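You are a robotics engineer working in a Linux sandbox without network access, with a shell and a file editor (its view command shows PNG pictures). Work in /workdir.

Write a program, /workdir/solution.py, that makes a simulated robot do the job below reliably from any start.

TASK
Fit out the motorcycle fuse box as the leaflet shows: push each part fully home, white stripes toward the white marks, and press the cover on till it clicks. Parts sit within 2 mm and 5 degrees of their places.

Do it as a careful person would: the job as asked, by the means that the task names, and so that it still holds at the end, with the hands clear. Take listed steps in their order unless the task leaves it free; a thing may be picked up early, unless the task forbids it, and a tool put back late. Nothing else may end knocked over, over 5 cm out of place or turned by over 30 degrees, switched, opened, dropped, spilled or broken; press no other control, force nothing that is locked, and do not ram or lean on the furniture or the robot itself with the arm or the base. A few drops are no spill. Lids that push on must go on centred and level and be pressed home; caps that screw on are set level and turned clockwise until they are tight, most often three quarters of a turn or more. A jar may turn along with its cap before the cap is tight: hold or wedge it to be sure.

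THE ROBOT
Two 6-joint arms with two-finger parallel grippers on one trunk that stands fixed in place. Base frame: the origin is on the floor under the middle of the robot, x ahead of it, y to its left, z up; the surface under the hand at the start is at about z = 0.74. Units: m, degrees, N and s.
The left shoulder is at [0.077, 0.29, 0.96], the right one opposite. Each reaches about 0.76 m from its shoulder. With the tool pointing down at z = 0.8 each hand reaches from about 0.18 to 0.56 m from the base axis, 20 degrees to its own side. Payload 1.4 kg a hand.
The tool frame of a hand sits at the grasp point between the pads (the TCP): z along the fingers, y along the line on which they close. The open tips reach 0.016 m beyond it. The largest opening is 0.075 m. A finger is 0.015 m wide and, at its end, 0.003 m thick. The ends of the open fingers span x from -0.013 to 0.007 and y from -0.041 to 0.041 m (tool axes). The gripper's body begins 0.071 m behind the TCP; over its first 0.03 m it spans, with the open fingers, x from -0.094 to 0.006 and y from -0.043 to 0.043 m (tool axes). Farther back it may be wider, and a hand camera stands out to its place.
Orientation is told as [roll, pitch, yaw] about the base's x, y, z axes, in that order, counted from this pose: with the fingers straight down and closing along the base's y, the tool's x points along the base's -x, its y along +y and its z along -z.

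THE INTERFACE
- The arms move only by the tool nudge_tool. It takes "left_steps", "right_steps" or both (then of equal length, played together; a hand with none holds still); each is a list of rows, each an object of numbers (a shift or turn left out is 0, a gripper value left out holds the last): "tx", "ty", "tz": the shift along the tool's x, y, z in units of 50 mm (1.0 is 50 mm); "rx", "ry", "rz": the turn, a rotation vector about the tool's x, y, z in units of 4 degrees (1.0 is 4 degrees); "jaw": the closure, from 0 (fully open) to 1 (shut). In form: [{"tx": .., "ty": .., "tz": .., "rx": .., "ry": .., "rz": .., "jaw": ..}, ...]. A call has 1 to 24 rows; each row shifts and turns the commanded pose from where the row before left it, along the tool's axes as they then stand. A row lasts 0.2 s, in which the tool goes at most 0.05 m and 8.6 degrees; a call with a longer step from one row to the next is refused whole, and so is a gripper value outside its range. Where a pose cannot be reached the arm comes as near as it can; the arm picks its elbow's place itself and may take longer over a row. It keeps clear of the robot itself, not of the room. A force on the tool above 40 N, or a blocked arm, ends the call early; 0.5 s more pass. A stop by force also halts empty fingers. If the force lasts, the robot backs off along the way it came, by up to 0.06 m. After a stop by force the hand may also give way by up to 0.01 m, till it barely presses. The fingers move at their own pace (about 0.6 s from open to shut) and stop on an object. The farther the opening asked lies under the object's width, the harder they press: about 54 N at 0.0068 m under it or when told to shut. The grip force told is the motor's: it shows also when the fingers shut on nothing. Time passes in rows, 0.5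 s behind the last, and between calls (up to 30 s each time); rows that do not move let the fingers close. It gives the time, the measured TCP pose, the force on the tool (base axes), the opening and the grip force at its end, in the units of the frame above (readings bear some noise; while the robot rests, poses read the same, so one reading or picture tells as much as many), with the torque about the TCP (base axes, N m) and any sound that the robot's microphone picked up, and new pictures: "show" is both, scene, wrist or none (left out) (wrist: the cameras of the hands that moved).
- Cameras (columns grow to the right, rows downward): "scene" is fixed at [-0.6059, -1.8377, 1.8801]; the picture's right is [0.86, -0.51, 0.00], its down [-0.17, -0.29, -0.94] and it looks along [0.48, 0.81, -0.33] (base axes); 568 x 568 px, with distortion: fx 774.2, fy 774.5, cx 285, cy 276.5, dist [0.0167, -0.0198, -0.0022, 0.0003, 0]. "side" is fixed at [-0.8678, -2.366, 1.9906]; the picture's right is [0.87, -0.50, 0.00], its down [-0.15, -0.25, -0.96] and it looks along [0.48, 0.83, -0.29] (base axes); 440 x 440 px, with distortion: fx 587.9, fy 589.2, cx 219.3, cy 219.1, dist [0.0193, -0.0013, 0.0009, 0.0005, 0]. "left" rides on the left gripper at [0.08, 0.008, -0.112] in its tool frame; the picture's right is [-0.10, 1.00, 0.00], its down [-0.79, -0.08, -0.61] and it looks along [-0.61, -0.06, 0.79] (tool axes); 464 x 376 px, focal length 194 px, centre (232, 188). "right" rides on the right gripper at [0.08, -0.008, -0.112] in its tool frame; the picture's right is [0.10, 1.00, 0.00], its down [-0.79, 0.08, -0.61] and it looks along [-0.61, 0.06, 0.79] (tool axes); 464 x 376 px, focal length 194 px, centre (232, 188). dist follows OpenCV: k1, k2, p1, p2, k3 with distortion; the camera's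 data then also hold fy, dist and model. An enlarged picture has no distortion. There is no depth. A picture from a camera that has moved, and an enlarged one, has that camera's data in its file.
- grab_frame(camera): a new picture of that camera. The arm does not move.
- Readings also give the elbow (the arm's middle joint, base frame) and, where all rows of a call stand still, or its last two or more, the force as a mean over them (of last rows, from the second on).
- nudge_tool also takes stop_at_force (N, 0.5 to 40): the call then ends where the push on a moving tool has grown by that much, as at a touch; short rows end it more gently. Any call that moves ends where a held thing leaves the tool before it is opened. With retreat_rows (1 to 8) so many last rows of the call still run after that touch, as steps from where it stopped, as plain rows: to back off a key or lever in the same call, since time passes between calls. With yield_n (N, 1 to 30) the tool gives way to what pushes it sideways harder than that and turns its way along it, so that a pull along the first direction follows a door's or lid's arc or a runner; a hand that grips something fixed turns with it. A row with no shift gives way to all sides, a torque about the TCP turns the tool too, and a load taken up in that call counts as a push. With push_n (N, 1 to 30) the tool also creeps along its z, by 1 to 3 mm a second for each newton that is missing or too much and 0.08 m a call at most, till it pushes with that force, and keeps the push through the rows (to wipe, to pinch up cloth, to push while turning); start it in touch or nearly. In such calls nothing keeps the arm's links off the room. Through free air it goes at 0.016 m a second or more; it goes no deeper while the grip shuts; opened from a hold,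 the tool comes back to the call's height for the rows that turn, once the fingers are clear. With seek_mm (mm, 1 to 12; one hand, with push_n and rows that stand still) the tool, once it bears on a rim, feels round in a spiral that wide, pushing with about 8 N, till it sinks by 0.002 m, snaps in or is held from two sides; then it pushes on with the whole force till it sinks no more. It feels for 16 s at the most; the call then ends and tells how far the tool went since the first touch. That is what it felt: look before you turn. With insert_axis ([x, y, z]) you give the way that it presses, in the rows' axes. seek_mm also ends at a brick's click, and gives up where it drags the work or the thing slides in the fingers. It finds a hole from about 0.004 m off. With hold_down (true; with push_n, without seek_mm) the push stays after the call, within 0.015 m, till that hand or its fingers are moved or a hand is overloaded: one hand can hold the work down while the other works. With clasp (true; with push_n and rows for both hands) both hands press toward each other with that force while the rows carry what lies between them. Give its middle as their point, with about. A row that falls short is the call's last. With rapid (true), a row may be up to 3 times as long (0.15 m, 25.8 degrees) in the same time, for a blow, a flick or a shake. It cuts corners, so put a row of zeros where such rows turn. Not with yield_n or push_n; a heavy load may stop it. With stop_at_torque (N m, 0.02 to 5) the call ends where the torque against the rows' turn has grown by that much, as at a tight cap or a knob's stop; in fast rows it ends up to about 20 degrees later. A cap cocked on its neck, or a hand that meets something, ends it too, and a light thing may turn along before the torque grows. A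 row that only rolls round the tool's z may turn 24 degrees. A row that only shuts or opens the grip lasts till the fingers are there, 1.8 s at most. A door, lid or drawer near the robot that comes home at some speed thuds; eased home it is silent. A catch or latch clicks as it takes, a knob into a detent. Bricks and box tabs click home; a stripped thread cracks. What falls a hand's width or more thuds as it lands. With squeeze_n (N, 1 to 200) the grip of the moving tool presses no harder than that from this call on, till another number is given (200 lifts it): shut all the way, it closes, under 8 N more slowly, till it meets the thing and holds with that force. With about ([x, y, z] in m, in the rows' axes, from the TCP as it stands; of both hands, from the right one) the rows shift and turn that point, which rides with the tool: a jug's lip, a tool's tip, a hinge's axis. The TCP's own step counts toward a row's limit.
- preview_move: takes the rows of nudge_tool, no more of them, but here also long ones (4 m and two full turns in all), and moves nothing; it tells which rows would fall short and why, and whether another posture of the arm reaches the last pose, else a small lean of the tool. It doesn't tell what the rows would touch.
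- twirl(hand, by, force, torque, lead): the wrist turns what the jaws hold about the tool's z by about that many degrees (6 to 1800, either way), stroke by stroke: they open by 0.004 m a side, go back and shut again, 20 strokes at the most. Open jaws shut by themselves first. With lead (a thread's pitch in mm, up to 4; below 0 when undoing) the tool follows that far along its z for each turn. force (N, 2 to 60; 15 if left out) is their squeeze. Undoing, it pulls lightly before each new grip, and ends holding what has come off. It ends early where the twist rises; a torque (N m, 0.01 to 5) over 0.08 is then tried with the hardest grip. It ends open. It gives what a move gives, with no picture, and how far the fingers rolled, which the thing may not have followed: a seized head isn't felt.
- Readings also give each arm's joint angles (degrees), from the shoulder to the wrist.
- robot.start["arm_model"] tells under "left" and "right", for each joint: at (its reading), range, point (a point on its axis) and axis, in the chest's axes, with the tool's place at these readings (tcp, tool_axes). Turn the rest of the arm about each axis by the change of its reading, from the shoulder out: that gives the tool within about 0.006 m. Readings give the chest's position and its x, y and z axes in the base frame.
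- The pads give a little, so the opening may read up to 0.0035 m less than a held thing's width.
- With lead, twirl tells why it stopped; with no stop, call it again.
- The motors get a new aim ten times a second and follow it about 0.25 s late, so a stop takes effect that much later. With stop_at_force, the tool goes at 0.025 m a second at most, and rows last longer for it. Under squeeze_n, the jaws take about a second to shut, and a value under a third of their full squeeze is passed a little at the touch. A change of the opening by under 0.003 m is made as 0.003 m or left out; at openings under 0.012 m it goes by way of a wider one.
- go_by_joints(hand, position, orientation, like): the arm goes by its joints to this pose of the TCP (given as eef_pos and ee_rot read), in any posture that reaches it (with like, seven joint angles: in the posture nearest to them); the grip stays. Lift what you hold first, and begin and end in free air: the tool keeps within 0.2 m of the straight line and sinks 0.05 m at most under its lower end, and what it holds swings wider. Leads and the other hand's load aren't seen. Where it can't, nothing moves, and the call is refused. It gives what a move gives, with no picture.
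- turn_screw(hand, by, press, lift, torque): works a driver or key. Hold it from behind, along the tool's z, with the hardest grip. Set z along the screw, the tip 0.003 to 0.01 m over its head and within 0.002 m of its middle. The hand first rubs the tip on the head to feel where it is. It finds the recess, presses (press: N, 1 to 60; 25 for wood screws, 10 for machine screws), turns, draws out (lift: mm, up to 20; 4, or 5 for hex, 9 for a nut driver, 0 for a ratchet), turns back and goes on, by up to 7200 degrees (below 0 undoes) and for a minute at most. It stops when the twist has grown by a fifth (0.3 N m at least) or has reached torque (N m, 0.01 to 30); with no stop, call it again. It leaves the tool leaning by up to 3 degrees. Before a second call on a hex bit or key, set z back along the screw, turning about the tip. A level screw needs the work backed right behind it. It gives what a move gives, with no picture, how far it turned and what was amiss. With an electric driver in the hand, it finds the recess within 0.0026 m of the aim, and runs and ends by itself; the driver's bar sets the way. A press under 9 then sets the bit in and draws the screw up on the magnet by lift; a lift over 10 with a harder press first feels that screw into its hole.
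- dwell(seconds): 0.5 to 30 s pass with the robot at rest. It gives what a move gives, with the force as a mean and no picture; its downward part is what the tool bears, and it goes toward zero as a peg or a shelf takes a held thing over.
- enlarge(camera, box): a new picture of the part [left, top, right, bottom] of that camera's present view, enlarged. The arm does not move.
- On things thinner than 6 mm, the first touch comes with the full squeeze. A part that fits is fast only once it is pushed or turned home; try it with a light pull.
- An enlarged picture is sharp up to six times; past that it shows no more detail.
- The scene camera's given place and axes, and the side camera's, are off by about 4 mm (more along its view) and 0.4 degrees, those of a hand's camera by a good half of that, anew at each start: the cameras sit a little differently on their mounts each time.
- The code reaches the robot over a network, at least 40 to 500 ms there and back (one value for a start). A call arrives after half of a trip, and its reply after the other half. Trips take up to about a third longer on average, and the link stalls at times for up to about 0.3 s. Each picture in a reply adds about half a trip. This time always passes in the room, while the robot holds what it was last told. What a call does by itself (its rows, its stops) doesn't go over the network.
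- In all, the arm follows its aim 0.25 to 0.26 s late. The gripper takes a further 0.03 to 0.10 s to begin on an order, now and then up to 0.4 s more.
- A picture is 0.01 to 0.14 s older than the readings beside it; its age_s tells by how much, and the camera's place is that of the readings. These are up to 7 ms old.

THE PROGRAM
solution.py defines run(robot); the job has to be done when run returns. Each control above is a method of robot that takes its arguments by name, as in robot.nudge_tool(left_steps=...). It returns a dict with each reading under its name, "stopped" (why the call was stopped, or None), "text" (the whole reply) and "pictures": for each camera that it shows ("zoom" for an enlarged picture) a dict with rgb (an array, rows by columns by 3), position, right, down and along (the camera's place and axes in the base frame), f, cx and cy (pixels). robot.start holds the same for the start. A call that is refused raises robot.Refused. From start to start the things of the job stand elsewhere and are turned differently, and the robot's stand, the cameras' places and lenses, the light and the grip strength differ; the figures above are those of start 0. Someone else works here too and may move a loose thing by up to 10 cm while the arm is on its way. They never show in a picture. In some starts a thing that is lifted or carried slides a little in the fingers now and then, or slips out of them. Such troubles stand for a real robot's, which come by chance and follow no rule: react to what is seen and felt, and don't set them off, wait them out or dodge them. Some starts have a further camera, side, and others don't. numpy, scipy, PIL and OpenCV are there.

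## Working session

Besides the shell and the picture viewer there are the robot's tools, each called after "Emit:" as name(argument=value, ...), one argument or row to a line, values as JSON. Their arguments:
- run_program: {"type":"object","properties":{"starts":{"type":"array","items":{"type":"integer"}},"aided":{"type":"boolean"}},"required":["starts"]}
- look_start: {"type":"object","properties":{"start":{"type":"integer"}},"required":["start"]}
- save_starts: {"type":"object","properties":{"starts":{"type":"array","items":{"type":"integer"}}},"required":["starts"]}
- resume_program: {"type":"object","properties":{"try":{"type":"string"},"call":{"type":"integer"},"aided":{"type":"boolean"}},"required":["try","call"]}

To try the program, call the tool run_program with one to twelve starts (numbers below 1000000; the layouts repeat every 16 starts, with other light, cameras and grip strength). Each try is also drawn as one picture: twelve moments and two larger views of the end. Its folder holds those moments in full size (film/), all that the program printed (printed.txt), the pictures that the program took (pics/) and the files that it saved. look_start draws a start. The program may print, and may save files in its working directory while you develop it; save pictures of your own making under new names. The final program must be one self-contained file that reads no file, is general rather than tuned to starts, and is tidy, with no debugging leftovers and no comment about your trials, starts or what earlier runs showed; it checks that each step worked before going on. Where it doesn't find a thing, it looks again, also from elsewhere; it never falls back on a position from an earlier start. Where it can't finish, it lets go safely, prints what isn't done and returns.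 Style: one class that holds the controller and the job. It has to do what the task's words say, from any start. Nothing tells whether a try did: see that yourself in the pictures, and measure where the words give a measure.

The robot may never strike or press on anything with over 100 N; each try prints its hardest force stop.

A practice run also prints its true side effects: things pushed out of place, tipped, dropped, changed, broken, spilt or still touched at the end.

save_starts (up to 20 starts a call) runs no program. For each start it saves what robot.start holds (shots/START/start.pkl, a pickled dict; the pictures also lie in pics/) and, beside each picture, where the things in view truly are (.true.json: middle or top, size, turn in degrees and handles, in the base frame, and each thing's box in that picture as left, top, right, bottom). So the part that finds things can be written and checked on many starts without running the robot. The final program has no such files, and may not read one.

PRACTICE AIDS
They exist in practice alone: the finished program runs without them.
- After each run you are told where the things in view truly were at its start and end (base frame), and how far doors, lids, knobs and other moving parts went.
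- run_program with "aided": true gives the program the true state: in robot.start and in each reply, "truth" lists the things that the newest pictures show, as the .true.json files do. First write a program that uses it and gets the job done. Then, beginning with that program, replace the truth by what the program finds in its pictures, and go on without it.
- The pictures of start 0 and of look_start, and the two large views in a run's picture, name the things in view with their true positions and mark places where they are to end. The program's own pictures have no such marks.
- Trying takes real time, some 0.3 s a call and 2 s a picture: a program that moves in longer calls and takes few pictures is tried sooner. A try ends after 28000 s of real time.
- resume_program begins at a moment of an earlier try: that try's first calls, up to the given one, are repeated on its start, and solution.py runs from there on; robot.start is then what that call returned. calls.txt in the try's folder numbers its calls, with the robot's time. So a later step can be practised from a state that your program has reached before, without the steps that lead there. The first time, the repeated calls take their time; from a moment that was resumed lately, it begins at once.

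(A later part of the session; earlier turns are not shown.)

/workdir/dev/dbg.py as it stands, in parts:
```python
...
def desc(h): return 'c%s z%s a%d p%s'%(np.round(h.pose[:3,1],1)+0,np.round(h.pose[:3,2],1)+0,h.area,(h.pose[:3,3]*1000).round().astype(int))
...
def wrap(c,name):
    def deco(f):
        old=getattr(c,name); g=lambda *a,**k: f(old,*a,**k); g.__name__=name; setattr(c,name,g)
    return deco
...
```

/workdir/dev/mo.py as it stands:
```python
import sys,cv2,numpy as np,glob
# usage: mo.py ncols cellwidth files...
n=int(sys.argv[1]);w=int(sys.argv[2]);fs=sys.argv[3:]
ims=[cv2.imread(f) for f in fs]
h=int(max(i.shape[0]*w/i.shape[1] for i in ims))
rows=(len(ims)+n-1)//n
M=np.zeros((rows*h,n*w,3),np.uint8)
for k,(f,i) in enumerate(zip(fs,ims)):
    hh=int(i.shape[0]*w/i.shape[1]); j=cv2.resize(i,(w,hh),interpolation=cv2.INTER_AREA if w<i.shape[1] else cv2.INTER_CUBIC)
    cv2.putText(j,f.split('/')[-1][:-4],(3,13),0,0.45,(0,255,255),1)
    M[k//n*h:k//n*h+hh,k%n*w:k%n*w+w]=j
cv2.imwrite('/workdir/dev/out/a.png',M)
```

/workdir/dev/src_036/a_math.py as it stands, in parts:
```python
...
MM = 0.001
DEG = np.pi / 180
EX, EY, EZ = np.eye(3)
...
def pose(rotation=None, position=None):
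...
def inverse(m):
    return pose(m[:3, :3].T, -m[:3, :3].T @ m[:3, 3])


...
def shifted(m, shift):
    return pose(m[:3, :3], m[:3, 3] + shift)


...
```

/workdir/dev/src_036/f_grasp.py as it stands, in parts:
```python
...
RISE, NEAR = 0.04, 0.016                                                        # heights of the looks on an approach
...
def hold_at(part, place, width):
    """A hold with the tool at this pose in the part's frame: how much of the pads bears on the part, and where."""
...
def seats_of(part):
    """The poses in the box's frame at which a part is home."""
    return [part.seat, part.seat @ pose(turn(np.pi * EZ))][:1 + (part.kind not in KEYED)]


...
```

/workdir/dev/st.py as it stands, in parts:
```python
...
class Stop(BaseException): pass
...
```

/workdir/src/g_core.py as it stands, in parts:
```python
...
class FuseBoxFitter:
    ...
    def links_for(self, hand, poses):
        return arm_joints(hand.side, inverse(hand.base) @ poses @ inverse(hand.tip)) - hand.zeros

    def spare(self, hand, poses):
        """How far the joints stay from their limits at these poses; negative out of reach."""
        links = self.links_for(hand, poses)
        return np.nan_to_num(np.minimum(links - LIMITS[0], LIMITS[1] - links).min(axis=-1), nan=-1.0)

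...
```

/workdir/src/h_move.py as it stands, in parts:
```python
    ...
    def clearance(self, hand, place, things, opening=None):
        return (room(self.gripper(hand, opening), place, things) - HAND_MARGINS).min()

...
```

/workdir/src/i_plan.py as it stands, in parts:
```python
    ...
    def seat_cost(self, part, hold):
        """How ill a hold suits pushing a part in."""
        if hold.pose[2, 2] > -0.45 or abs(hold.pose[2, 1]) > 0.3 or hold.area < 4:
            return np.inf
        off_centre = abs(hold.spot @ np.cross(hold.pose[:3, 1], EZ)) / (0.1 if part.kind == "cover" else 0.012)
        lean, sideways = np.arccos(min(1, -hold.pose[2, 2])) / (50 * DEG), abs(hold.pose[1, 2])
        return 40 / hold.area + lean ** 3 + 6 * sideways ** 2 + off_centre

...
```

```bash
cd /workdir && sed -n 620,650p runs/039_start148/trace.txt | cut -c1-170; echo ...; tail -45 runs/039_start148/trace.txt | cut -c1-170 | head -24
```

```text
## call 1297 cover t=2283 cpu=307
> pick_up @1299 cover right c[-1 0 0] z[0 -0.2 -1] a287 p[ 0  5 16] 1.9 [451 -164 747]
  d285 track s0.98 n170 [-3.5 2.2 -1.8 -0.5 0.1 0.4]
  d286 track s0.98 n138 [0.3 -0.1 0.1 0 0.1 0.1]
  settle [-0.4 -1 5.9] [1.1 1 0.9] [-1 -1 -0.9] [-0.3 0.1 -0.9]
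  settle [0.4 0.4 -0.3]
  d287 shut at [0.2 0.5 -0.3 -0.2 -0.4 0.4] [-3 -1 1] 34.7
  d288 check_g s0.97 n95 [0.5 -0.3 1.7 0.9 1 -0.5]
> put_aside @1313 right
> lay_down @1313 right [360 0 750]
  d289 find cover [356 2] s0.87 e44 s0.14 e-31 n105 up [0 0 1] z-0 True 0s
> pick_up @1327 cover right c[-1 0 0] z[0 -0.2 -1] a288 p[ 0  5 16] 1.9 [359 -4 748]
  d290 track s0.98 n172 [-1.5 2.2 -1.3 0.1 0.1 0.2]
  d291 track s0.99 n137 [-0.1 0 0.2 0.2 0.1 0]
  settle [2.1 -0.1 5.4] [2.6 1.5 1] [-0.6 -1.6 -1.4] [0 0.8 -0.3]
  settle [-0.4 1.9 0.3] [-0.8 1.4 -0.1] [-0.5 0.1 -0.6]
  d292 shut at [-0.4 0.3 -0.6 -0.2 0.6 0] [1 3 3] 34.7
  d293 check_g s0.96 n95 [0.2 0.1 1.6 0.3 0.7 0.1]
> put_aside @1344 right
> lay_down @1344 right [360 0 750]
  d294 find cover [364 0] s0.64 e20 s0.07 e-37 s0.09 e-41 n111 up [0 0 1] z-1 True 1s
  d295 find cover [364 0] s0.85 e59 s0.18 e-45 s0.09 e-48 n149 up [0 0 1] z-2 True 1s
> pick_up @1359 cover right c[1 0 0] z[0 0.2 -1] a288 p[ 0 -5 16] 1.9 [378 -31 746]
  d296 track s0.74 n169 [-0.3 -0.3 0.3 0.1 0.1 -0.1]
  d297 track s0.81 n138 [0.1 0.1 0.2 0.2 0.2 0]
  settle [0.4 0.6 6.7] [1.3 2.2 1.7] [-0.2 0 1]
  settle [0.3 0.6 0.8]
  d298 shut at [-0.6 -0.4 0.8 0.2 -0.5 0.2] [0 0 1] 34.7
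  d299 check_g s0.72 n97 [0 -0.1 1.8 0.8 0.4 -0.1]
> put_aside @1371 right
> lay_down @1371 right [360 0 750]
...
  d428 place_o s0.97 n106 [-0.9 -6 -0.6 -2.1 0.7 0]
  d429 place_o s0.83 n212 [0.4 -1.6 -1.1 0.6 -1.4 -0.5]
  over [-0.2 -3 9.2 -1 -1 -0.1]
  settle [-0.1 -1.7 -0.4]R [-0.3 -1.6 0.5] [4.6 -0.3 -0.2] [0.2 0.8 -0.2] [-2.8 0.6 -1.3] [-0.8 0.6 1.1]
  d430 place_o s0.98 n110 [-1 2.8 -2.2 1.2 -0.4 0.4]
  d431 place_o s0.90 n221 [0.5 1.6 -1.1 -0.6 0.7 -0.2]
  over [-2.1 2.1 10.2 0.7 0.1 0.2]
  settle [-1.5 2.8 -1] [-0.1 0.5 -0.2] [-0.2 0.5 -0.3] [0.3 -0.1 0]
  d432 place_o s0.96 n107 [0.2 0.2 -0.4 0.1 0.1 0]
  d433 place_o s0.86 n221 [-2.8 2.3 3.9 0.9 -1 0.7]
  over [-0.3 -2.1 11.7 1.4 0.1 0.3]
  settle [0.4 -1.5 -0.1]R [-0.1 -0.5 -0.7] [-0.5 -0.6 -0.5] [-0.3 -0.6 0.2] [0.1 -0.4 -0.3]
  d434 place_o s0.97 n107 [0.6 -5.8 -0.2 -2.1 1.7 -0.5]
  d435 place_o s0.87 n221 [-2.3 2.6 2.7 2.2 -2.3 1]
  over [0.5 -2.5 9.7 -0.3 -0.1 -0.4]
  settle [0.6 -1.4 -0.6] [0.4 -1.1 -0.3] [0.2 1.1 0.3] [1.3 1.4 3.5] [-2.2 0.6 -0.3] [1.3 -0.3 0.3]
  d436 place_o s0.96 n110 [0.2 -5.3 -0.1 -1.8 1.2 -0.4]
  d437 place_o s0.85 n224 [-4.5 6.5 5.2 2.4 -0.7 1.2]
  over [0.8 -0.9 10.7 0.1 0.9 -0.2]
  d438 place_o s1.00 n106 [0.9 1.6 -0.2 -0.1 -0.6 -0.5]
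  d439 place_o s0.94 n205 [0.6 0.1 -0.2 -0.6 -0.5 -0.2]
  over [0.1 -0.4 3.3 -0.5 0.3 -0.4]
  bear 14 [1 0 17] [-1.9 -0.4 -2.7 1 0.6]
  bear 18 [-1 0 14] [-2.3 -0.5 -3.9 1.1 0.6]
```

```bash
cd /workdir && sed -n 449,490p runs/039_start151/trace.txt | cut -c1-190; sed -n 657,664p runs/039_start151/trace.txt | cut -c1-190
```

```text
> hand_over @911 left c[1 0 0] z[0 1 0] a17 p[  0 -16   3] -> c[0 1 0] z[0.2 0 -1] a78 p[-2  0 21] 2.6
  d222 check_g s0.85 n117 [-0.3 -0.2 -0.3 0.3 0 -0.1]
  d223 track s0.90 n89 [-0.7 -0.3 1.1 0.8 -1.3 -0.2]
  d224 track s0.91 n85 [1.1 -0.7 0.5 0.4 0.4 0]
  settle [-1.9 -2.3 2.6] [-2.9 -2.4 -0.1] [-2.4 -1.9 1.2] [-2.2 -1.8 0.6]R [0.3 0.6 3.2]
  settle [-1.2 -0.9 3.9] [1.6 -0.7 2.2] [0.7 -0.3 1.7] [1 -0.5 1.7]
  settle [-1 -1 3.6] [-0.9 -0.9 2.5] [-1 -0.3 1.9] [-0.8 -0.1 1.8]
  d225 shut at [-0.3 -1.7 2.4 -0.4 0.6 0.7] [-2 -2 4] 3.8
  d226 check_g s0.72 n55 [2.8 1.5 -1.2 -2.4 1 -3.5]
> insert @937 right c[0 1 -0.1] z[0.3 -0.1 -1] a9 p[-4  1 27] 4.6 [27 58 -31 52 -10 27]
  d227 place_o s0.77 n42 [0.3 -0.2 0.9 0.1 -0.5 -2]
  d228 place_o s0.92 n91 [2.5 -0.1 -2.2 1.1 -3.8 0.4]
  over [-1 -0.7 21.4 0.1 -2 -1.1]
  settle [0.3 1.5 0.4] [-0.9 0.2 -1.1] [-0.1 0.5 -0.3]
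  d229 place_o s0.78 n41 [-0.8 0.7 0 -0.3 -0.5 -0.5]
  d230 place_o s0.81 n90 [0.4 -0.3 -0.4 0.1 -0.1 0.5]
  over [-0.4 1.3 8.5 0.1 -0.3 -0.4]
  call 953 row 3 (right hand): the held thing left the tool; the commanded pose is now the measured one  [1 1 0] 0.0
  settle [-0.6 1.3 -0.9]
!! TROUBLE @953 orange fuse stopped in row 3 (right hand): the held thing left the tool; the commanded pose is now the measured one fit/carry_on/insert/enter/aim_over/settle/command/command
  d231 find orange fuse [543 -132] s0.28 e-12 s0.21 e-15 n72 up [0 -1 0] z24 False 2s
  d232 find orange fuse [511 -154] s0.27 e-13 s0.18 e-36 s0.11 e-45 n77 up [0 -1 0] z25 False 2s
  d233 find orange fuse [545 -84] s0.28 e-12 s0.24 e-13 n70 up [0 -1 0] z22 False 1s
  d234 find orange fuse [545 -84] s0.30 e-9 s0.04 e-10 s0.23 e-24 n65 up [0 1 0] z20 False 1s
  d235 find orange fuse [545 -84] s0.21 e-16 n68 up [0 1 0] z23 False 1s
  d236 find orange fuse [497 -35] s0.26 e-14 s0.22 e-15 s0.21 e-22 n75 up [-0.1 1 0] z12 False 1s
!! TROUBLE @1074 orange fuse it was not found fit/fetch/find
  d237 find orange fuse [561 -131] s0.10 e-12 s0.16 e-21 s0.06 e-25 n36 up [0 1 0] z23 False 1s
  d238 find orange fuse [555 22] s0.65 e2 s0.34 e0 s0.22 e-6 n13 up [0 -1 0] z2 False 1s
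  d239 find orange fuse [544 -94] s0.28 e-12 s0.24 e-17 n73 up [0 -1 0] z22 False 1s
  d240 find orange fuse [544 -94] s0.34 e-3 s0.22 e-13 s0.14 e-15 n32 up [0 0 1] z15 True 2s
  d241 find orange fuse [544 -94] s0.31 e-9 s0.22 e-17 n69 up [0 1 0] z26 False 1s
!! TROUBLE @1197 orange fuse it was not found fit/fetch/find
  d242 find orange fuse [543 -137] s0.23 e-11 s0.19 e-22 n50 up [0 1 0] z21 False 1s
  d243 find orange fuse [545 -88] s0.27 e-13 s0.24 e-17 n73 up [0 -1 0] z22 False 1s
  d244 find orange fuse [545 -88] s0.03 e-9 s0.04 e-10 s0.18 e-30 n22 up [0 -1 0] z18 False 1s
  d245 find orange fuse [545 -88] s0.32 e-9 s0.27 e-15 n69 up [0 -1 0] z34 False 1s
  d246 find orange fuse [504 -67] s0.26 e-14 s0.26 e-18 n75 up [0 -1 0] z21 False 1s
!! TROUBLE @1320 orange fuse it was not found fit/fetch/find
  d247 find orange fuse [544 -78] s0.24 e-18 s0.19 e-22 s0.14 e-34 n87 up [0 1 0] z21 False 2s
  d248 find orange fuse [544 -78] s0.23 e-16 n77 up [0 -1 0] z21 False 2s
  d249 find orange fuse [544 -78] s0.31 e-9 n66 up [0 1 0] z20 False 2s
!! TROUBLE @2576 orange fuse it was not found fit/fetch/find
  d347 find orange fuse [540 -73] s0.26 e-17 s0.18 e-22 n94 up [0 1 0] z23 False 1s
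  d348 find orange fuse [540 -73] s0.24 e-16 n77 up [0 1 0] z21 False 2s
  d349 find orange fuse [540 -73] s0.28 e-14 n82 up [0 1 0] z23 False 2s
  d350 find orange fuse [545 -98] s0.28 e-12 s0.24 e-17 s0.11 e-29 n73 up [0 -1 0] z22 False 1s
  d351 find orange fuse [545 -98] s0.92 e37 s1.00 e1 s0.00 e0 n79 up [0 -0.1 1] z32 True 1s
> pick_up @2618 orange fuse right c[0 1 0] z[0.2 0 -1] a79 p[-2  0 21] 1.2 [514 -88 779]
  d352 track s0.92 n96 [-0.7 3.1 3.4 -1 -1.5 0.8]
```

```bash
cd /workdir && python dev/mo.py 3 460 runs/039_start151/d233* runs/039_start151/d234* runs/039_start151/d240* runs/039_start151/d243* runs/039_start151/d350* runs/039_start151/d351* && cat src/e_paint.py && cat dev/t55.py dev/st.py
```

```text
# ---------------------------------------------------------------- telling paints apart

GREY = np.array([0.917, 0.974, 1.12])
# Each paint's colour as a multiple of the table's.
COLOURS = {"table": (1, 1, 1), "grey": GREY, "red": (1.21, 0.43, 0.45), "green": (0.51, 1.17, 0.79),
           "blue": (0.45, 0.78, 1.5), "orange": (1.47, 1.05, 0.65), "yellow": (1.55, 1.46, 0.69),
           "purple": (0.93, 0.62, 1.37), "brown": (0.78, 0.61, 0.56)}
# The paints without colour differ by their brightness, as a multiple of the table's.
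GREYS = {"black": (0, 0.68), "slate": (0.58, 0.98), "clear": (0.8, 1.3), "can": (0, 9)}


def tones(ratios):
    """Two measures of hue and a weak one of brightness."""
    logs = np.log(ratios)
    return np.stack([logs[..., 0] - logs[..., 1], logs[..., 2] - logs[..., 1], 0.25 * logs.mean(axis=-1)], axis=-1)


def swatches():
    """The tones that each paint may take in shade and under glare, and the paint of each."""
    shades = {"table": (0.35, 0.5, 0.7, 1, 1.3), "grey": np.geomspace(0.15, 2.2, 10)}
    found = [(paint, np.array(colour) * shade + GREY * glare) for paint, colour in COLOURS.items()
             for shade in shades.get(paint, (0.6, 0.8, 1.1))
             for glare in ((0,) if paint in shades else (0, 0.15) if paint == "brown" else (0, 0.15, 0.4, 0.8))]
    return tones(np.array([colour for _, colour in found])).astype(np.float32), np.array([paint for paint, _ in found])


SWATCH_TONES, SWATCH_PAINTS = swatches()


def painted(view, paint):
    """Which pixels of the picture, halved in size, show this paint."""
    if "paints" not in view.cache:
        small = cv2.GaussianBlur(cv2.resize(view.rgb, None, fx=0.5, fy=0.5, interpolation=cv2.INTER_AREA), (0, 0), 0.5)
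        ratios = (small + 6) / (view.table + 6)
        bare = np.linalg.norm(tones(ratios)[..., :2], axis=-1) < 0.06
        if bare.mean() > 0.05:
            ratios = ratios / np.median(ratios[bare], axis=0)
        nearness = 2 * tones(ratios) @ SWATCH_TONES.T - (SWATCH_TONES ** 2).sum(axis=1)
        view.cache["paints"] = SWATCH_PAINTS[nearness.argmax(axis=-1)], ratios.mean(axis=-1)
    paints, brightness = view.cache["paints"]
    if paint in GREYS:
        return (paints == "grey") & (brightness > GREYS[paint][0]) & (brightness < GREYS[paint][1])
    return paints == paint


def silhouettes(view, things):
    """Which pixels of the picture, halved in size, are covered by these (shape, pose) pairs."""
    mask = np.zeros(np.array(view.rgb.shape[:2]) // 2, np.uint8)
    for body, place in things:
        for solid in body.solids:
            pixels, depths = project(view, apply(place, solid.points))
            if depths.min() > 0.01:
                cv2.fillConvexPoly(mask, cv2.convexHull(np.round(pixels / 2).clip(-9999, 9999).astype(np.int32)), 1)
    return mask > 0


def shows_paint(view, thing, place):
    """Whether a thing at this pose would cover pixels of its own paint."""
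    painted_solids = Record(solids=[solid for solid in thing.shape.solids if solid.paint == thing.paint])
    mask = silhouettes(view, [(painted_solids, place)]) & ~silhouettes(view, view.hands)
    return painted(view, "grey" if thing.paint in GREYS else thing.paint)[mask].sum() > 0.4 * mask.sum()


def at_height(view, pixels, height):
    """Where the rays through pixels come down to a height."""
    rays, eye = sight(view, pixels), view.camera[:3, 3]
    return eye + rays * ((height - eye[2]) / np.minimum(rays[..., 2:], -0.05))
import sys
RUN=sys.argv[1]; names=sys.argv[2].split(',')
src=open('/workdir/dev/st.py').read().replace("exec(''.join(open(f).read() for f in sorted(glob.glob('/workdir/src/*.py'))))","exec(open(glob.glob('/workdir/runs/%s*/solution.py'%RUN)[0]).read().split('# ================= development only')[0])")
exec(src)
import re
T=re.findall(r'## call (\d+) (.*) t=',open(glob.glob('/workdir/runs/%s*/trace.txt'%RUN)[0]).read())
for n,name in T:
    if name not in names and names!=['all']: continue
    c=replay(RUN,int(n)); p=[p for p in c.parts if p.name==name][0]
    @wrap(c,'close_on')
    def _(o,hand,part,hold,place):
        try: o(hand,part,hold,place)
        finally: c.close_up(hand,part,place)
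    exec(open('/workdir/dev/'+sys.argv[3]).read())
    first=[s for s in T if s[1]==name]
    step=c.bring_out if len(first)>1 and first[0][0]==n and int(n)<int([s for s in T if s[1]=='ignition module'][-1][0]) else c.fit
    try: c.attempt(10,step,p,part=p)
    except Stop as e: print('stop',e)
import sys,os,glob,pickle,time
sys.path.insert(0,'/workdir/dev')
exec(''.join(open(f).read() for f in sorted(glob.glob('/workdir/src/*.py'))))
OFFLINE=1; os.chdir('/workdir/dev/out'); exec(open('/workdir/dev/dbg.py').read()); os.chdir('/workdir')
class Fake:
    start=None; Refused=KeyError
    def preview_move(s,**k): return {'text':''}
def load(d,n): return restore(Fake(),glob.glob('/workdir/runs/%s*/state_%04d.pkl'%(d,n))[0])
class Stop(BaseException): pass
class Replay:
    Refused=KeyError; start=None
    def __init__(s,d,n,stop=10**9):
        s.d=glob.glob('/workdir/runs/%s*'%d)[0]; s.n=n; s.stop=stop; s.R={}; f=open(s.d+'/replies.pkl','rb')
        while True:
            try: r=pickle.load(f); s.R[r[0]]=r[1:]
            except EOFError: break
        zs=sorted(glob.glob(s.d+'/pics/*_zoom.png'),key=lambda f:int(f.split('/')[-1].split('_')[0])); s.P=dict(zip([n for n in sorted(s.R) if s.R[n][0]=='enlarge'],zs))
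    def __getattr__(s,k):
        def g(**a):
            s.n+=1
            if s.n>s.stop or s.n not in s.R or s.R[s.n][0]!=k: raise Stop((s.n,k))
            r=s.R[s.n][2]
            if isinstance(r,str): raise KeyError(r)
            for c,p in r['pictures'].items(): p['rgb']=cv2.imread(s.P[s.n])[...,::-1]
            return r
        return g
def replay(d,n,stop=10**9):
    return restore(Replay(d,n,stop),glob.glob('/workdir/runs/%s*/state_%04d.pkl'%(d,n))[0])
```

View /workdir/dev/out/a.png

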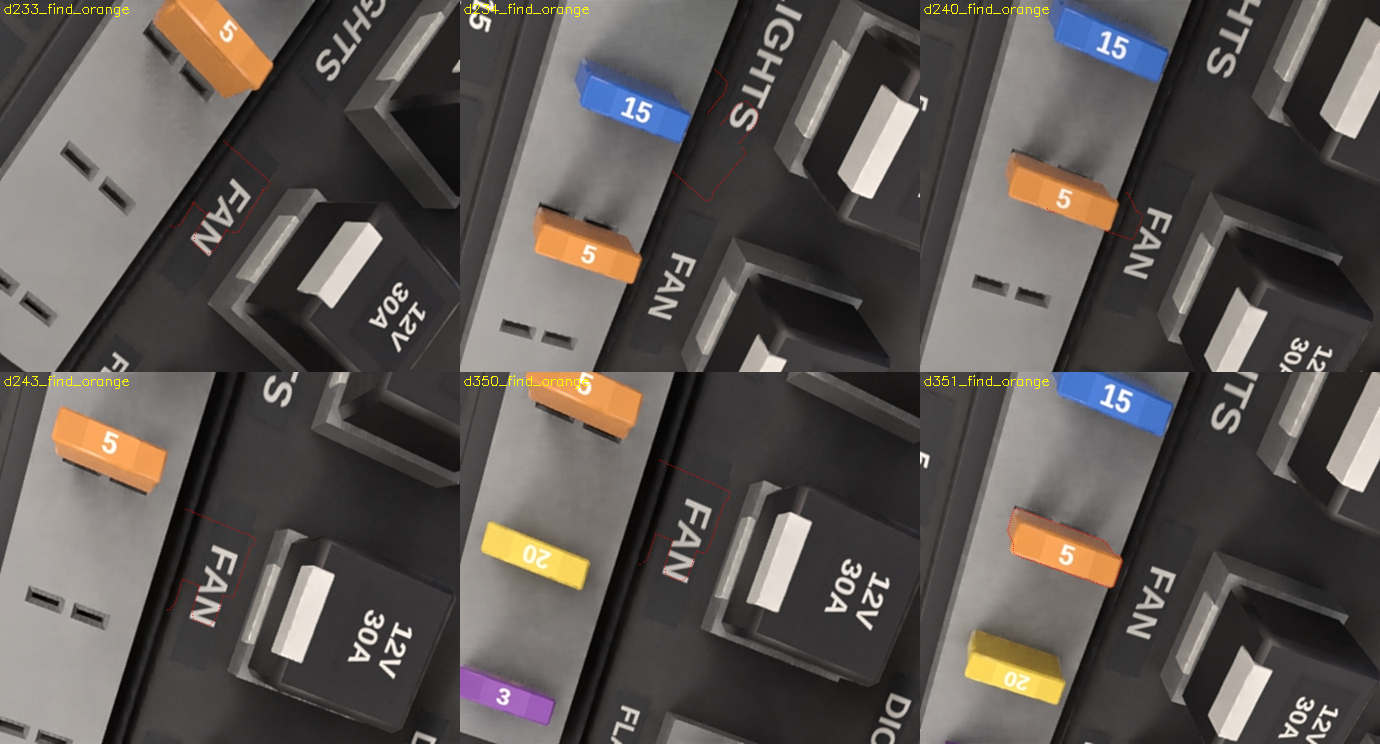

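```bash
cd /workdir && cat > dev/h4.py <<'EOF'
cnt=[0]
@wrap(c,'put_aside')
def _(o,hand):
    part=hand.load; hold=hold_at(part,inverse(hand.grasp),hand.width)
    print('hold',desc(hold),'seat_cost',c.seat_cost(part,hold))
    things=c.things(part,*c.hands)+c.furniture
    for seat in seats_of(part):
        place=c.box.pose@seat@hold.pose
        print('  spare',c.spare(hand,np.array([place,shifted(place,RISE*EZ)]))/DEG,(c.links_for(hand,place)/DEG).round(),[round(1000*c.clearance(hand,place,things,hold.width+e*MM),1) for e in (0,5,9,14)])
    cnt[0]+=1
    if cnt[0]>3: raise Stop('enough')
    return o(hand)
@wrap(c,'pick_up')
def _(o,part,pick):
    hold=pick.hold; hand=pick.hand; things=c.things(part,*c.hands)+c.furniture
    for seat in seats_of(part):
        place=c.box.pose@seat@hold.pose
        print('plan spare',c.spare(hand,np.array([place,shifted(place,RISE*EZ)]))/DEG,(c.links_for(hand,place)/DEG).round(),[round(1000*c.clearance(hand,place,things,hold.width+e*MM),1) for e in (0,5,9,14)])
    return o(part,pick)
EOF
OMP_NUM_THREADS=1 timeout 300 python dev/t55.py 039_start148 cover h4.py 2>&1 | tail -30; grep -n "^> pick_up\|^> insert" runs/039_start148/trace.txt | tail -3 | cut -c1-150; grep -h "^> insert" runs/039_*/trace.txt | grep "c\[-\?1 " | grep " a[23][0-9][0-9] " | cut -c1-120
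```

```text
plan spare [-57.3 -57.3] [32 nan nan nan -12 -55] [np.float64(3.3), np.float64(4.1), np.float64(2.1), np.float64(-0.3)]
plan spare [8.45 2.11] [16 71 -50 66 13 108] [np.float64(1.2), np.float64(1.2), np.float64(1.2), np.float64(-0.3)]
hold c[-1 0 0] z[0 -0.3 -1] a367 p[-1  6 14] seat_cost 0.6241106528494862
  spare [-57.3 -57.3] [32 nan nan nan -13 -55] [np.float64(2.6), np.float64(5.1), np.float64(3.3), np.float64(0.8)]
  spare [2.63 -5.92] [15 74 -55 70 14 107] [np.float64(-2.9), np.float64(-2.9), np.float64(-2.9), np.float64(-2.9)]
plan spare [-57.3 -57.3] [32 nan nan nan -12 -55] [np.float64(3.3), np.float64(4.1), np.float64(2.1), np.float64(-0.3)]
plan spare [8.49 2.16] [16 71 -50 66 13 108] [np.float64(1.2), np.float64(1.2), np.float64(1.2), np.float64(-0.3)]
hold c[-1 0 0] z[0 -0.3 -1] a360 p[ 0  6 14] seat_cost 0.6316384598304741
  spare [-57.3 -57.3] [32 nan nan nan -13 -55] [np.float64(3.2), np.float64(4.0), np.float64(2.1), np.float64(-0.4)]
  spare [7.94 1.81] [15 72 -50 66 14 108] [np.float64(-2.4), np.float64(-2.4), np.float64(-2.4), np.float64(-2.4)]
plan spare [8.49 2.16] [16 71 -50 66 13 108] [np.float64(1.2), np.float64(1.2), np.float64(1.2), np.float64(-0.3)]
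plan spare [-57.3 -57.3] [32 nan nan nan -12 -55] [np.float64(3.3), np.float64(4.1), np.float64(2.1), np.float64(-0.3)]
hold c[1 0 0] z[0 0.3 -1] a360 p[ 0 -6 14] seat_cost 0.6485173615626555
  spare [10.1 4.57] [15 71 -48 64 14 108] [np.float64(-2.4), np.float64(-2.4), np.float64(-2.4), np.float64(-2.4)]
  spare [-57.3 -57.3] [32 nan nan nan -12 -55] [np.float64(3.3), np.float64(3.6), np.float64(1.6), np.float64(-0.8)]
plan spare [8.46 2.13] [16 71 -50 66 13 108] [np.float64(1.2), np.float64(1.2), np.float64(1.2), np.float64(-0.3)]
plan spare [-57.3 -57.3] [32 nan nan nan -12 -55] [np.float64(3.3), np.float64(4.1), np.float64(2.1), np.float64(-0.3)]
hold c[1 0 0] z[0 0.2 -1] a367 p[ 2 -6 14] seat_cost 0.6137084197812469
  spare [-7.16 -57.3] [15 79 -65 76 15 108] [np.float64(-3.8), np.float64(-3.8), np.float64(-3.8), np.float64(-3.8)]
  spare [-57.3 -57.3] [32 nan nan nan -13 -55] [np.float64(2.1), np.float64(4.6), np.float64(4.6), np.float64(2.1)]
stop enough
863:> pick_up @1995 cover right c[1 0 0] z[0 0.2 -1] a288 p[ 0 -5 16] 1.9 [363 -4 748]
874:> pick_up @2025 cover right c[-1 0 0] z[0 -0.2 -1] a155 p[ 0 50 21] 2.4 [361 1 750]
881:> insert @2037 right c[-1 0 0] z[0 -0.2 -1] a224 p[ 0 51 19] 2.3 [11 67 -42 64 14 103]
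> insert @1284 right c[1 0 0] z[0 -0.1 -1] a259 p[ 0  2 16] 0.6 [29 65 -43 64 7 -59]
> insert @1294 right c[1 0 0] z[0 -0.1 -1] a274 p[ 0  2 15] 1.6 [29 66 -44 65 7 -59]
> insert @1309 right c[1 0 0] z[0 -0.1 -1] a246 p[-1  2 16] 2.6 [29 67 -47 67 8 -59]
> insert @1219 left c[-1 0 0] z[0 0.3 -1] a288 p[ -1 -22  14] 1.4 [-28 65 -43 62 -14 58]
> insert @1261 left c[1 0 0] z[0 0.4 -0.9] a214 p[  0 -75  15] 2.9 [-16 73 -50 64 -22 -109]
> insert @1199 right c[-1 0 0] z[0 0.1 -1] a280 p[ 0  1 15] 0.3 [24 60 -33 61 6 -64]
> insert @1209 right c[-1 0 0] z[0 0.1 -1] a310 p[-1  1 14] 0.7 [19 59 -31 66 -6 110]
> insert @1328 left c[-1 0 0] z[0 0.2 -1] a325 p[-2 -2 13] 2.0 [-31 66 -45 60 -14 57]
> insert @1500 right c[-1 0 0] z[0 -0.2 -1] a209 p[ 0  6 19] 1.7 [16 70 -49 66 13 107]
> insert @1859 right c[-1 0 0] z[0 -0.1 -1] a220 p[-2  4 19] 1.2 [14 68 -46 68 5 104]
> insert @2037 right c[-1 0 0] z[0 -0.2 -1] a224 p[ 0 51 19] 2.3 [11 67 -42 64 14 103]
> insert @1488 right c[-1 0 0] z[0 0 -1] a339 p[ 1  3 13] 0.2 [11 51 -15 54 0 98]
> insert @1591 right c[-1 0 0] z[0 0 -1] a342 p[ 1  0 13] 0.7 [22 60 -30 62 0 113]
> insert @2677 right c[1 0 0] z[0 0 -1] a337 p[ 1 -1 13] 1.1 [22 65 -42 71 0 113]
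```

```bash
cd /workdir && grep -h -B1 "TROUBLE.*fell short" runs/039_start14[047]/trace.txt | cut -c1-260; echo; grep -n "^>\|^!!\|^##" runs/039_start147/trace.txt | cut -c1-170 | sed -n 1,62p
```

```text
  call 1290  ['left hand out of reach, approached as far as the arm can: row 9 (row 9: the arm would meet the other arm; short by 0.008 m and 1.0 degrees)'] [-2 0 1] 74.9
!! TROUBLE @1290 cover the arm fell short fit/carry_on/insert/watch/go_to_first/follow/command
--
  call 1305  ['left hand out of reach, approached as far as the arm can: row 9 (row 9: the arm would meet the other arm; short by 0.004 m and 0.0 degrees)'] [0 0 1] 74.9
!! TROUBLE @1305 cover the arm fell short fit/carry_on/insert/watch/go_to_first/follow/command
--
  call 1205  ['left hand out of reach, approached as far as the arm can: row 23 (row 23: the arm would meet the other arm; short by 0.035 m and 5.0 degrees)'] [0 0 1] 75.0
!! TROUBLE @1205 cover the arm fell short fit/carry_on/insert/watch/go_to_first/follow/command
--
  call 1421  ['right hand out of reach, approached as far as the arm can: row 2 (row 2: the arm would meet the other arm; short by 0.004 m and 0.0 degrees)'] [0 0 0] 4.5
!! TROUBLE @1421 green fuse the arm fell short fit/carry_on/insert/enter/aim_over/line/command

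23:## call 161 purple fuse t=239 cpu=38
24:> drag @167 purple fuse [711 25 741] [-77 21 0]
25:> touch_down @167 left purple fuse [-18 75 -42 14 0 -88]
34:> drag @191 purple fuse [636 47 740] [15 -26 0]
35:> touch_down @191 right purple fuse [37 72 -38 18 2 -93]
44:> drag @221 purple fuse [646 21 741] [-29 -8 0]
45:> touch_down @221 left purple fuse [-21 70 -41 34 1 -90]
59:> pick_up @259 purple fuse left c[-1 0 -0.2] z[0.1 0.9 -0.5] a34 p[  0 -14   9] 2.1 [624 16 741]
64:> lay_down @271 left [358 28 743]
65:## call 279 red fuse t=494 cpu=106
66:> drag @282 red fuse [727 70 740] [-26 -15 0]
67:> touch_down @282 left red fuse [-15 73 -37 11 2 -91]
76:> drag @305 red fuse [705 57 740] [-29 -8 0]
77:> touch_down @305 left red fuse [-16 72 -39 18 -2 -85]
86:!! TROUBLE @328 red fuse it is out of reach bring_out/move
88:> drag @336 red fuse [695 56 740] [-21 -21 0]
89:> touch_down @336 left red fuse [-25 72 -40 24 -1 92]
98:> drag @361 red fuse [680 39 740] [-77 -21 0]
99:> touch_down @361 left red fuse [-28 70 -36 22 1 91]
108:## call 386 ignition module t=719 cpu=186
109:> pick_up @389 ignition module right c[0 -1 0] z[-1 0 0] a266 p[12  0 17] 0.1 [438 -314 751]
116:> lay_down @403 right [371 19 752]
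117:> pick_up @412 ignition module left c[0 1 0] z[-1 0 -0.1] a413 p[ 5  0 16] 2.5 [371 19 752]
124:> hand_over @423 left c[0 1 0] z[-1 0 -0.1] a453 p[ 3  0 15] -> c[0 1 0] z[0.8 0 -0.7] a157 p[-4  0 44] 2.3
133:> insert @441 right c[0 1 0] z[0.8 0 -0.6] a175 p[-3  1 43] 1.4 [25 61 -29 9 -20 17]
166:> seat ignition module HOME ['heard: snap']
167:## call 490 diode t=897 cpu=219
168:> pick_up @495 diode left c[0 1 0] z[-0.9 0 -0.5] a28 p[18  0  7] 3.3 [502 242 744]
174:!! TROUBLE @506 diode the fingers missed the part fit/fetch/pick_up/close_on
176:> pick_up @515 diode left c[0 1 0] z[1 0 0.3] a46 p[-15   0  -1] 3.3 [491 241 745]
183:> hand_over @529 left c[0 1 0] z[1 0 0.3] a55 p[-14   0  -1] -> c[0 -1 0] z[-0.6 0 -0.8] a43 p[ 8  0 26] 2.9
191:!! TROUBLE @549 diode the fingers missed the part fit/carry_on/hand_over/close_on
193:> hand_over @553 left c[0 1 0] z[1 0 0.2] a80 p[-13  -1   1] -> c[0 -1 0] z[-0.6 0 -0.8] a32 p[10  0 26] 3.5
196:!! TROUBLE @558 diode it lies turned in the fingers fit/carry_on/hand_over/check_grasp
198:> put_aside @561 left
199:> lay_down @561 left [360 30 759]
202:> pick_up @577 diode left c[0 1 0] z[1 0 0.1] a43 p[-16   0   1] 3.2 [368 38 746]
209:> hand_over @589 left c[0 1 0] z[1 0 0.1] a44 p[-16   0   1] -> c[0 -1 0] z[-0.6 0 -0.8] a49 p[ 6  0 26] 2.7
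217:!! TROUBLE @606 diode the fingers missed the part fit/carry_on/hand_over/close_on
219:> hand_over @611 left c[0 1 0] z[1 0 0.1] a52 p[-16  -1   1] -> c[0 -1 0] z[-0.6 0 -0.8] a49 p[ 6  0 26] 2.9
227:!! TROUBLE @628 diode the fingers missed the part fit/carry_on/hand_over/close_on
229:> hand_over @632 left c[0 1 0] z[1 0 0.1] a40 p[-16   0   1] -> c[0 -1 0] z[-0.6 0 -0.8] a49 p[ 6  0 26] 2.7
237:!! TROUBLE @650 diode the fingers missed the part fit/carry_on/hand_over/close_on
239:> hand_over @654 left c[0 1 0] z[1 0 0.1] a54 p[-15  -1   2] -> c[0 -1 0] z[-0.6 0 -0.8] a43 p[ 8  0 26] 2.9
248:> insert @678 right c[0 -1 0] z[-0.6 0 -0.8] a7 p[ 9 -1 30] 6.2 [15 63 -38 29 -10 13]
279:> seat diode HOME ['heard: snap']
280:## call 726 start relay t=1282 cpu=291
281:> pick_up @728 start relay left c[-1 0 0] z[0 0.8 0.6] a383 p[ 0 -3  4] 2.6 [440 -209 753]
287:> hand_over @743 left c[-1 0 0] z[0 0.8 0.6] a414 p[-1  0  3] -> c[0 1 0] z[0.6 0 -0.8] a225 p[-4  0 26] 2.1
296:> insert @763 right c[0 1 0] z[0.6 0 -0.8] a271 p[-4  0 23] 0.9 [29 64 -39 31 -17 25]
331:> seat start relay HOME ['heard: snap']
332:## call 816 lights relay t=1405 cpu=300
333:> pick_up @818 lights relay right c[-1 0 0] z[0 1 0] a481 p[ 0 -2  4] 0.1 [456 -445 754]
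339:> lay_down @832 right [397 86 754]
340:> pick_up @842 lights relay left c[1 0 0] z[0 1 0] a514 p[ 0 -2 15] 1.9 [397 86 754]
346:> hand_over @853 left c[1 0 0] z[0 1 0] a526 p[ 0 -3 18] -> c[0 1 0] z[0.6 0 -0.8] a114 p[-4  0 31] 2.2
355:> insert @872 right c[0 1 0] z[0.6 0 -0.8] a115 p[-3  2 31] 0.9 [24 57 -27 24 -14 21]
390:> seat lights relay HOME ['heard: snap']
391:## call 920 fan relay t=1558 cpu=312
392:> pick_up @925 fan relay right c[-1 0 0] z[0 0.8 0.6] a446 p[ 0 -3  9] 0.4 [631 -559 756]
398:> lay_down @938 right [396 84 754]
399:> pick_up @949 fan relay left c[1 0 0] z[0 1 0] a514 p[ 0 -2 15] 1.9 [396 84 754]
```

```bash
cd /workdir && sed -n 209,247p runs/039_start147/trace.txt | cut -c1-150; python dev/mo.py 3 460 $(ls runs/039_start147/d*_shut.jpg | sed -n 5,10p); grep -h "TROUBLE" runs/03[679]_*/trace.txt | sed 's/.*@[0-9]* //' | awk '{print $NF}' | sed 's/^fit\///;s/^bring_out\///' | sort | uniq -c | sort -rn | head -30
```

```text
> hand_over @589 left c[0 1 0] z[1 0 0.1] a44 p[-16   0   1] -> c[0 -1 0] z[-0.6 0 -0.8] a49 p[ 6  0 26] 2.7
  d097 check_g s0.75 n121 [1.2 0.1 -0.8 -0.5 -0.6 -2.1]
  d098 track s0.88 n146 [3.2 -1.1 4.6 -0.8 0.2 2.4]
  d099 track s0.90 n148 [-1.5 1.4 0.6 -0.6 0.1 0.3]
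  settle [2.3 -4.7 0.7] [-0.6 -2.2 -0.1] [0.2 0.6 1.3] [-0.5 0.2 0.4]
  settle [-0.5 -1.2 -1.6] [0 0.4 -0.7]
  settle [0.2 0.4 -0.4]
  d100 shut at [-0.1 0.3 -0.5 0 0.2 0] [-1 -1 0] 28.5
!! TROUBLE @606 diode the fingers missed the part fit/carry_on/hand_over/close_on
  d101 check_g s0.86 n117 [-1 0 -4.9 2.1 -0.4 0.5]
> hand_over @611 left c[0 1 0] z[1 0 0.1] a52 p[-16  -1   1] -> c[0 -1 0] z[-0.6 0 -0.8] a49 p[ 6  0 26] 2.9
  d102 check_g s0.72 n115 [-0.8 -0.2 -0.1 0.6 0.6 -0.6]
  d103 track s0.88 n146 [-2.9 1.8 0.8 -1.4 0.3 -0.5]
  d104 track s0.85 n148 [-0.1 -0.9 0.1 -0.1 -0.4 1.3]
  settle [0.4 -3.6 6.2]R [-1.9 -1 -1.5] [0.6 -0.9 0.3]
  settle [0.9 0.5 -0.3]
  settle [0.9 0.5 -0.3]
  d105 shut at [-0.6 0.7 -0.3 0.3 -0.1 0.5] [0 -1 1] 28.2
!! TROUBLE @628 diode the fingers missed the part fit/carry_on/hand_over/close_on
  d106 check_g s0.78 n115 [2.9 -1.3 -0.1 0.9 0 -1]
> hand_over @632 left c[0 1 0] z[1 0 0.1] a40 p[-16   0   1] -> c[0 -1 0] z[-0.6 0 -0.8] a49 p[ 6  0 26] 2.7
  d107 check_g s0.68 n118 [0.5 0.5 0 -1.2 -0.6 0.5]
  d108 track s0.82 n146 [0.8 0.5 2.3 -2 0.1 0.4]
  d109 track s0.84 n148 [-1.1 0.8 -0.6 -1.1 0.2 0.3]
  settle [2.2 -2.9 2.4]R [0.9 -1.8 0.5] [-0.6 -0.8 -1.8] [0.8 0.7 0.7]
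  settle [-0.8 -0.8 0.1]
  settle [-0.8 -0.8 0.1]
  d110 shut at [0.7 -0.9 0.2 0 0 0.1] [2 0 -1] 28.5
!! TROUBLE @650 diode the fingers missed the part fit/carry_on/hand_over/close_on
  d111 check_g s0.67 n116 [0 -0.8 -1.7 2.6 0 -0.8]
> hand_over @654 left c[0 1 0] z[1 0 0.1] a54 p[-15  -1   2] -> c[0 -1 0] z[-0.6 0 -0.8] a43 p[ 8  0 26] 2.9
  d112 check_g s0.73 n115 [-0.2 0.2 -1.3 1.1 0.3 2.1]
  d113 track s0.88 n133 [-1.7 -0.6 0.9 0.5 0.3 -2.3]
  d114 track s0.87 n148 [-0.5 0.5 -0.3 -1.1 -0.2 -0.3]
  settle [1.5 -4.4 2.4]R [0.2 -1.4 -0.4] [0.7 -1.3 0.3] [-0.5 -0.3 -0.2]
  settle [-1.4 -2 -0.1] [-0.8 -1 -0.6] [0.2 -0.5 -1.2] [0.4 -0.8 -0.3]R
  settle [-1 -1.8 0.3]R [-0.3 0.1 0.1]
  d115 shut at [-0.2 -0.9 0.8 0 -0.3 -0.2] [-2 -1 1] 18.9
  d116 check_g s0.81 n123 [1.8 2.7 -1.2 -0.3 0.3 -0.1]
     20 carry_on/insert
     14 fetch/pick_up/come_down_on/track
     14 fetch/find
     12 carry_on/hand_over/close_on
     11 fetch/drag
     11 carry_on/hand_over
      8 carry_on/check_grasp
      6 carry_on/insert/enter/aim_over/line/command
      5 move/pick_up/close_on
      5 carry_on/insert/watch/go_to_first/follow/command
      4 put_aside/lay_down/travel
      4 fit
      4 fetch/pick_up/close_on
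      4 fetch/move/pick_up/come_down_on/track
      3 move/pick_up/come_down_on/track
      3 fetch/pick_up/lift/line/command
      3 fetch/move/pick_up/close_on
      3 carry_on/hand_over/track
      2 put_aside/lay_down/travel/follow/command
      2 move/drag/touch_down/track
      2 fetch/pick_up/come_down_on
      2 carry_on/insert/travel/follow/command
      2 carry_on/insert/lift/line
      1 move/pick_up/lift/line/command
      1 move/pick_up/come_down_on/settle/line
      1 move/lay_down/travel/follow/command
      1 move/lay_down/travel
      1 move/drag/touch_down/lower/line/command
      1 move
      1 fetch/pick_up/come_down_on/settle/line/command/command
```

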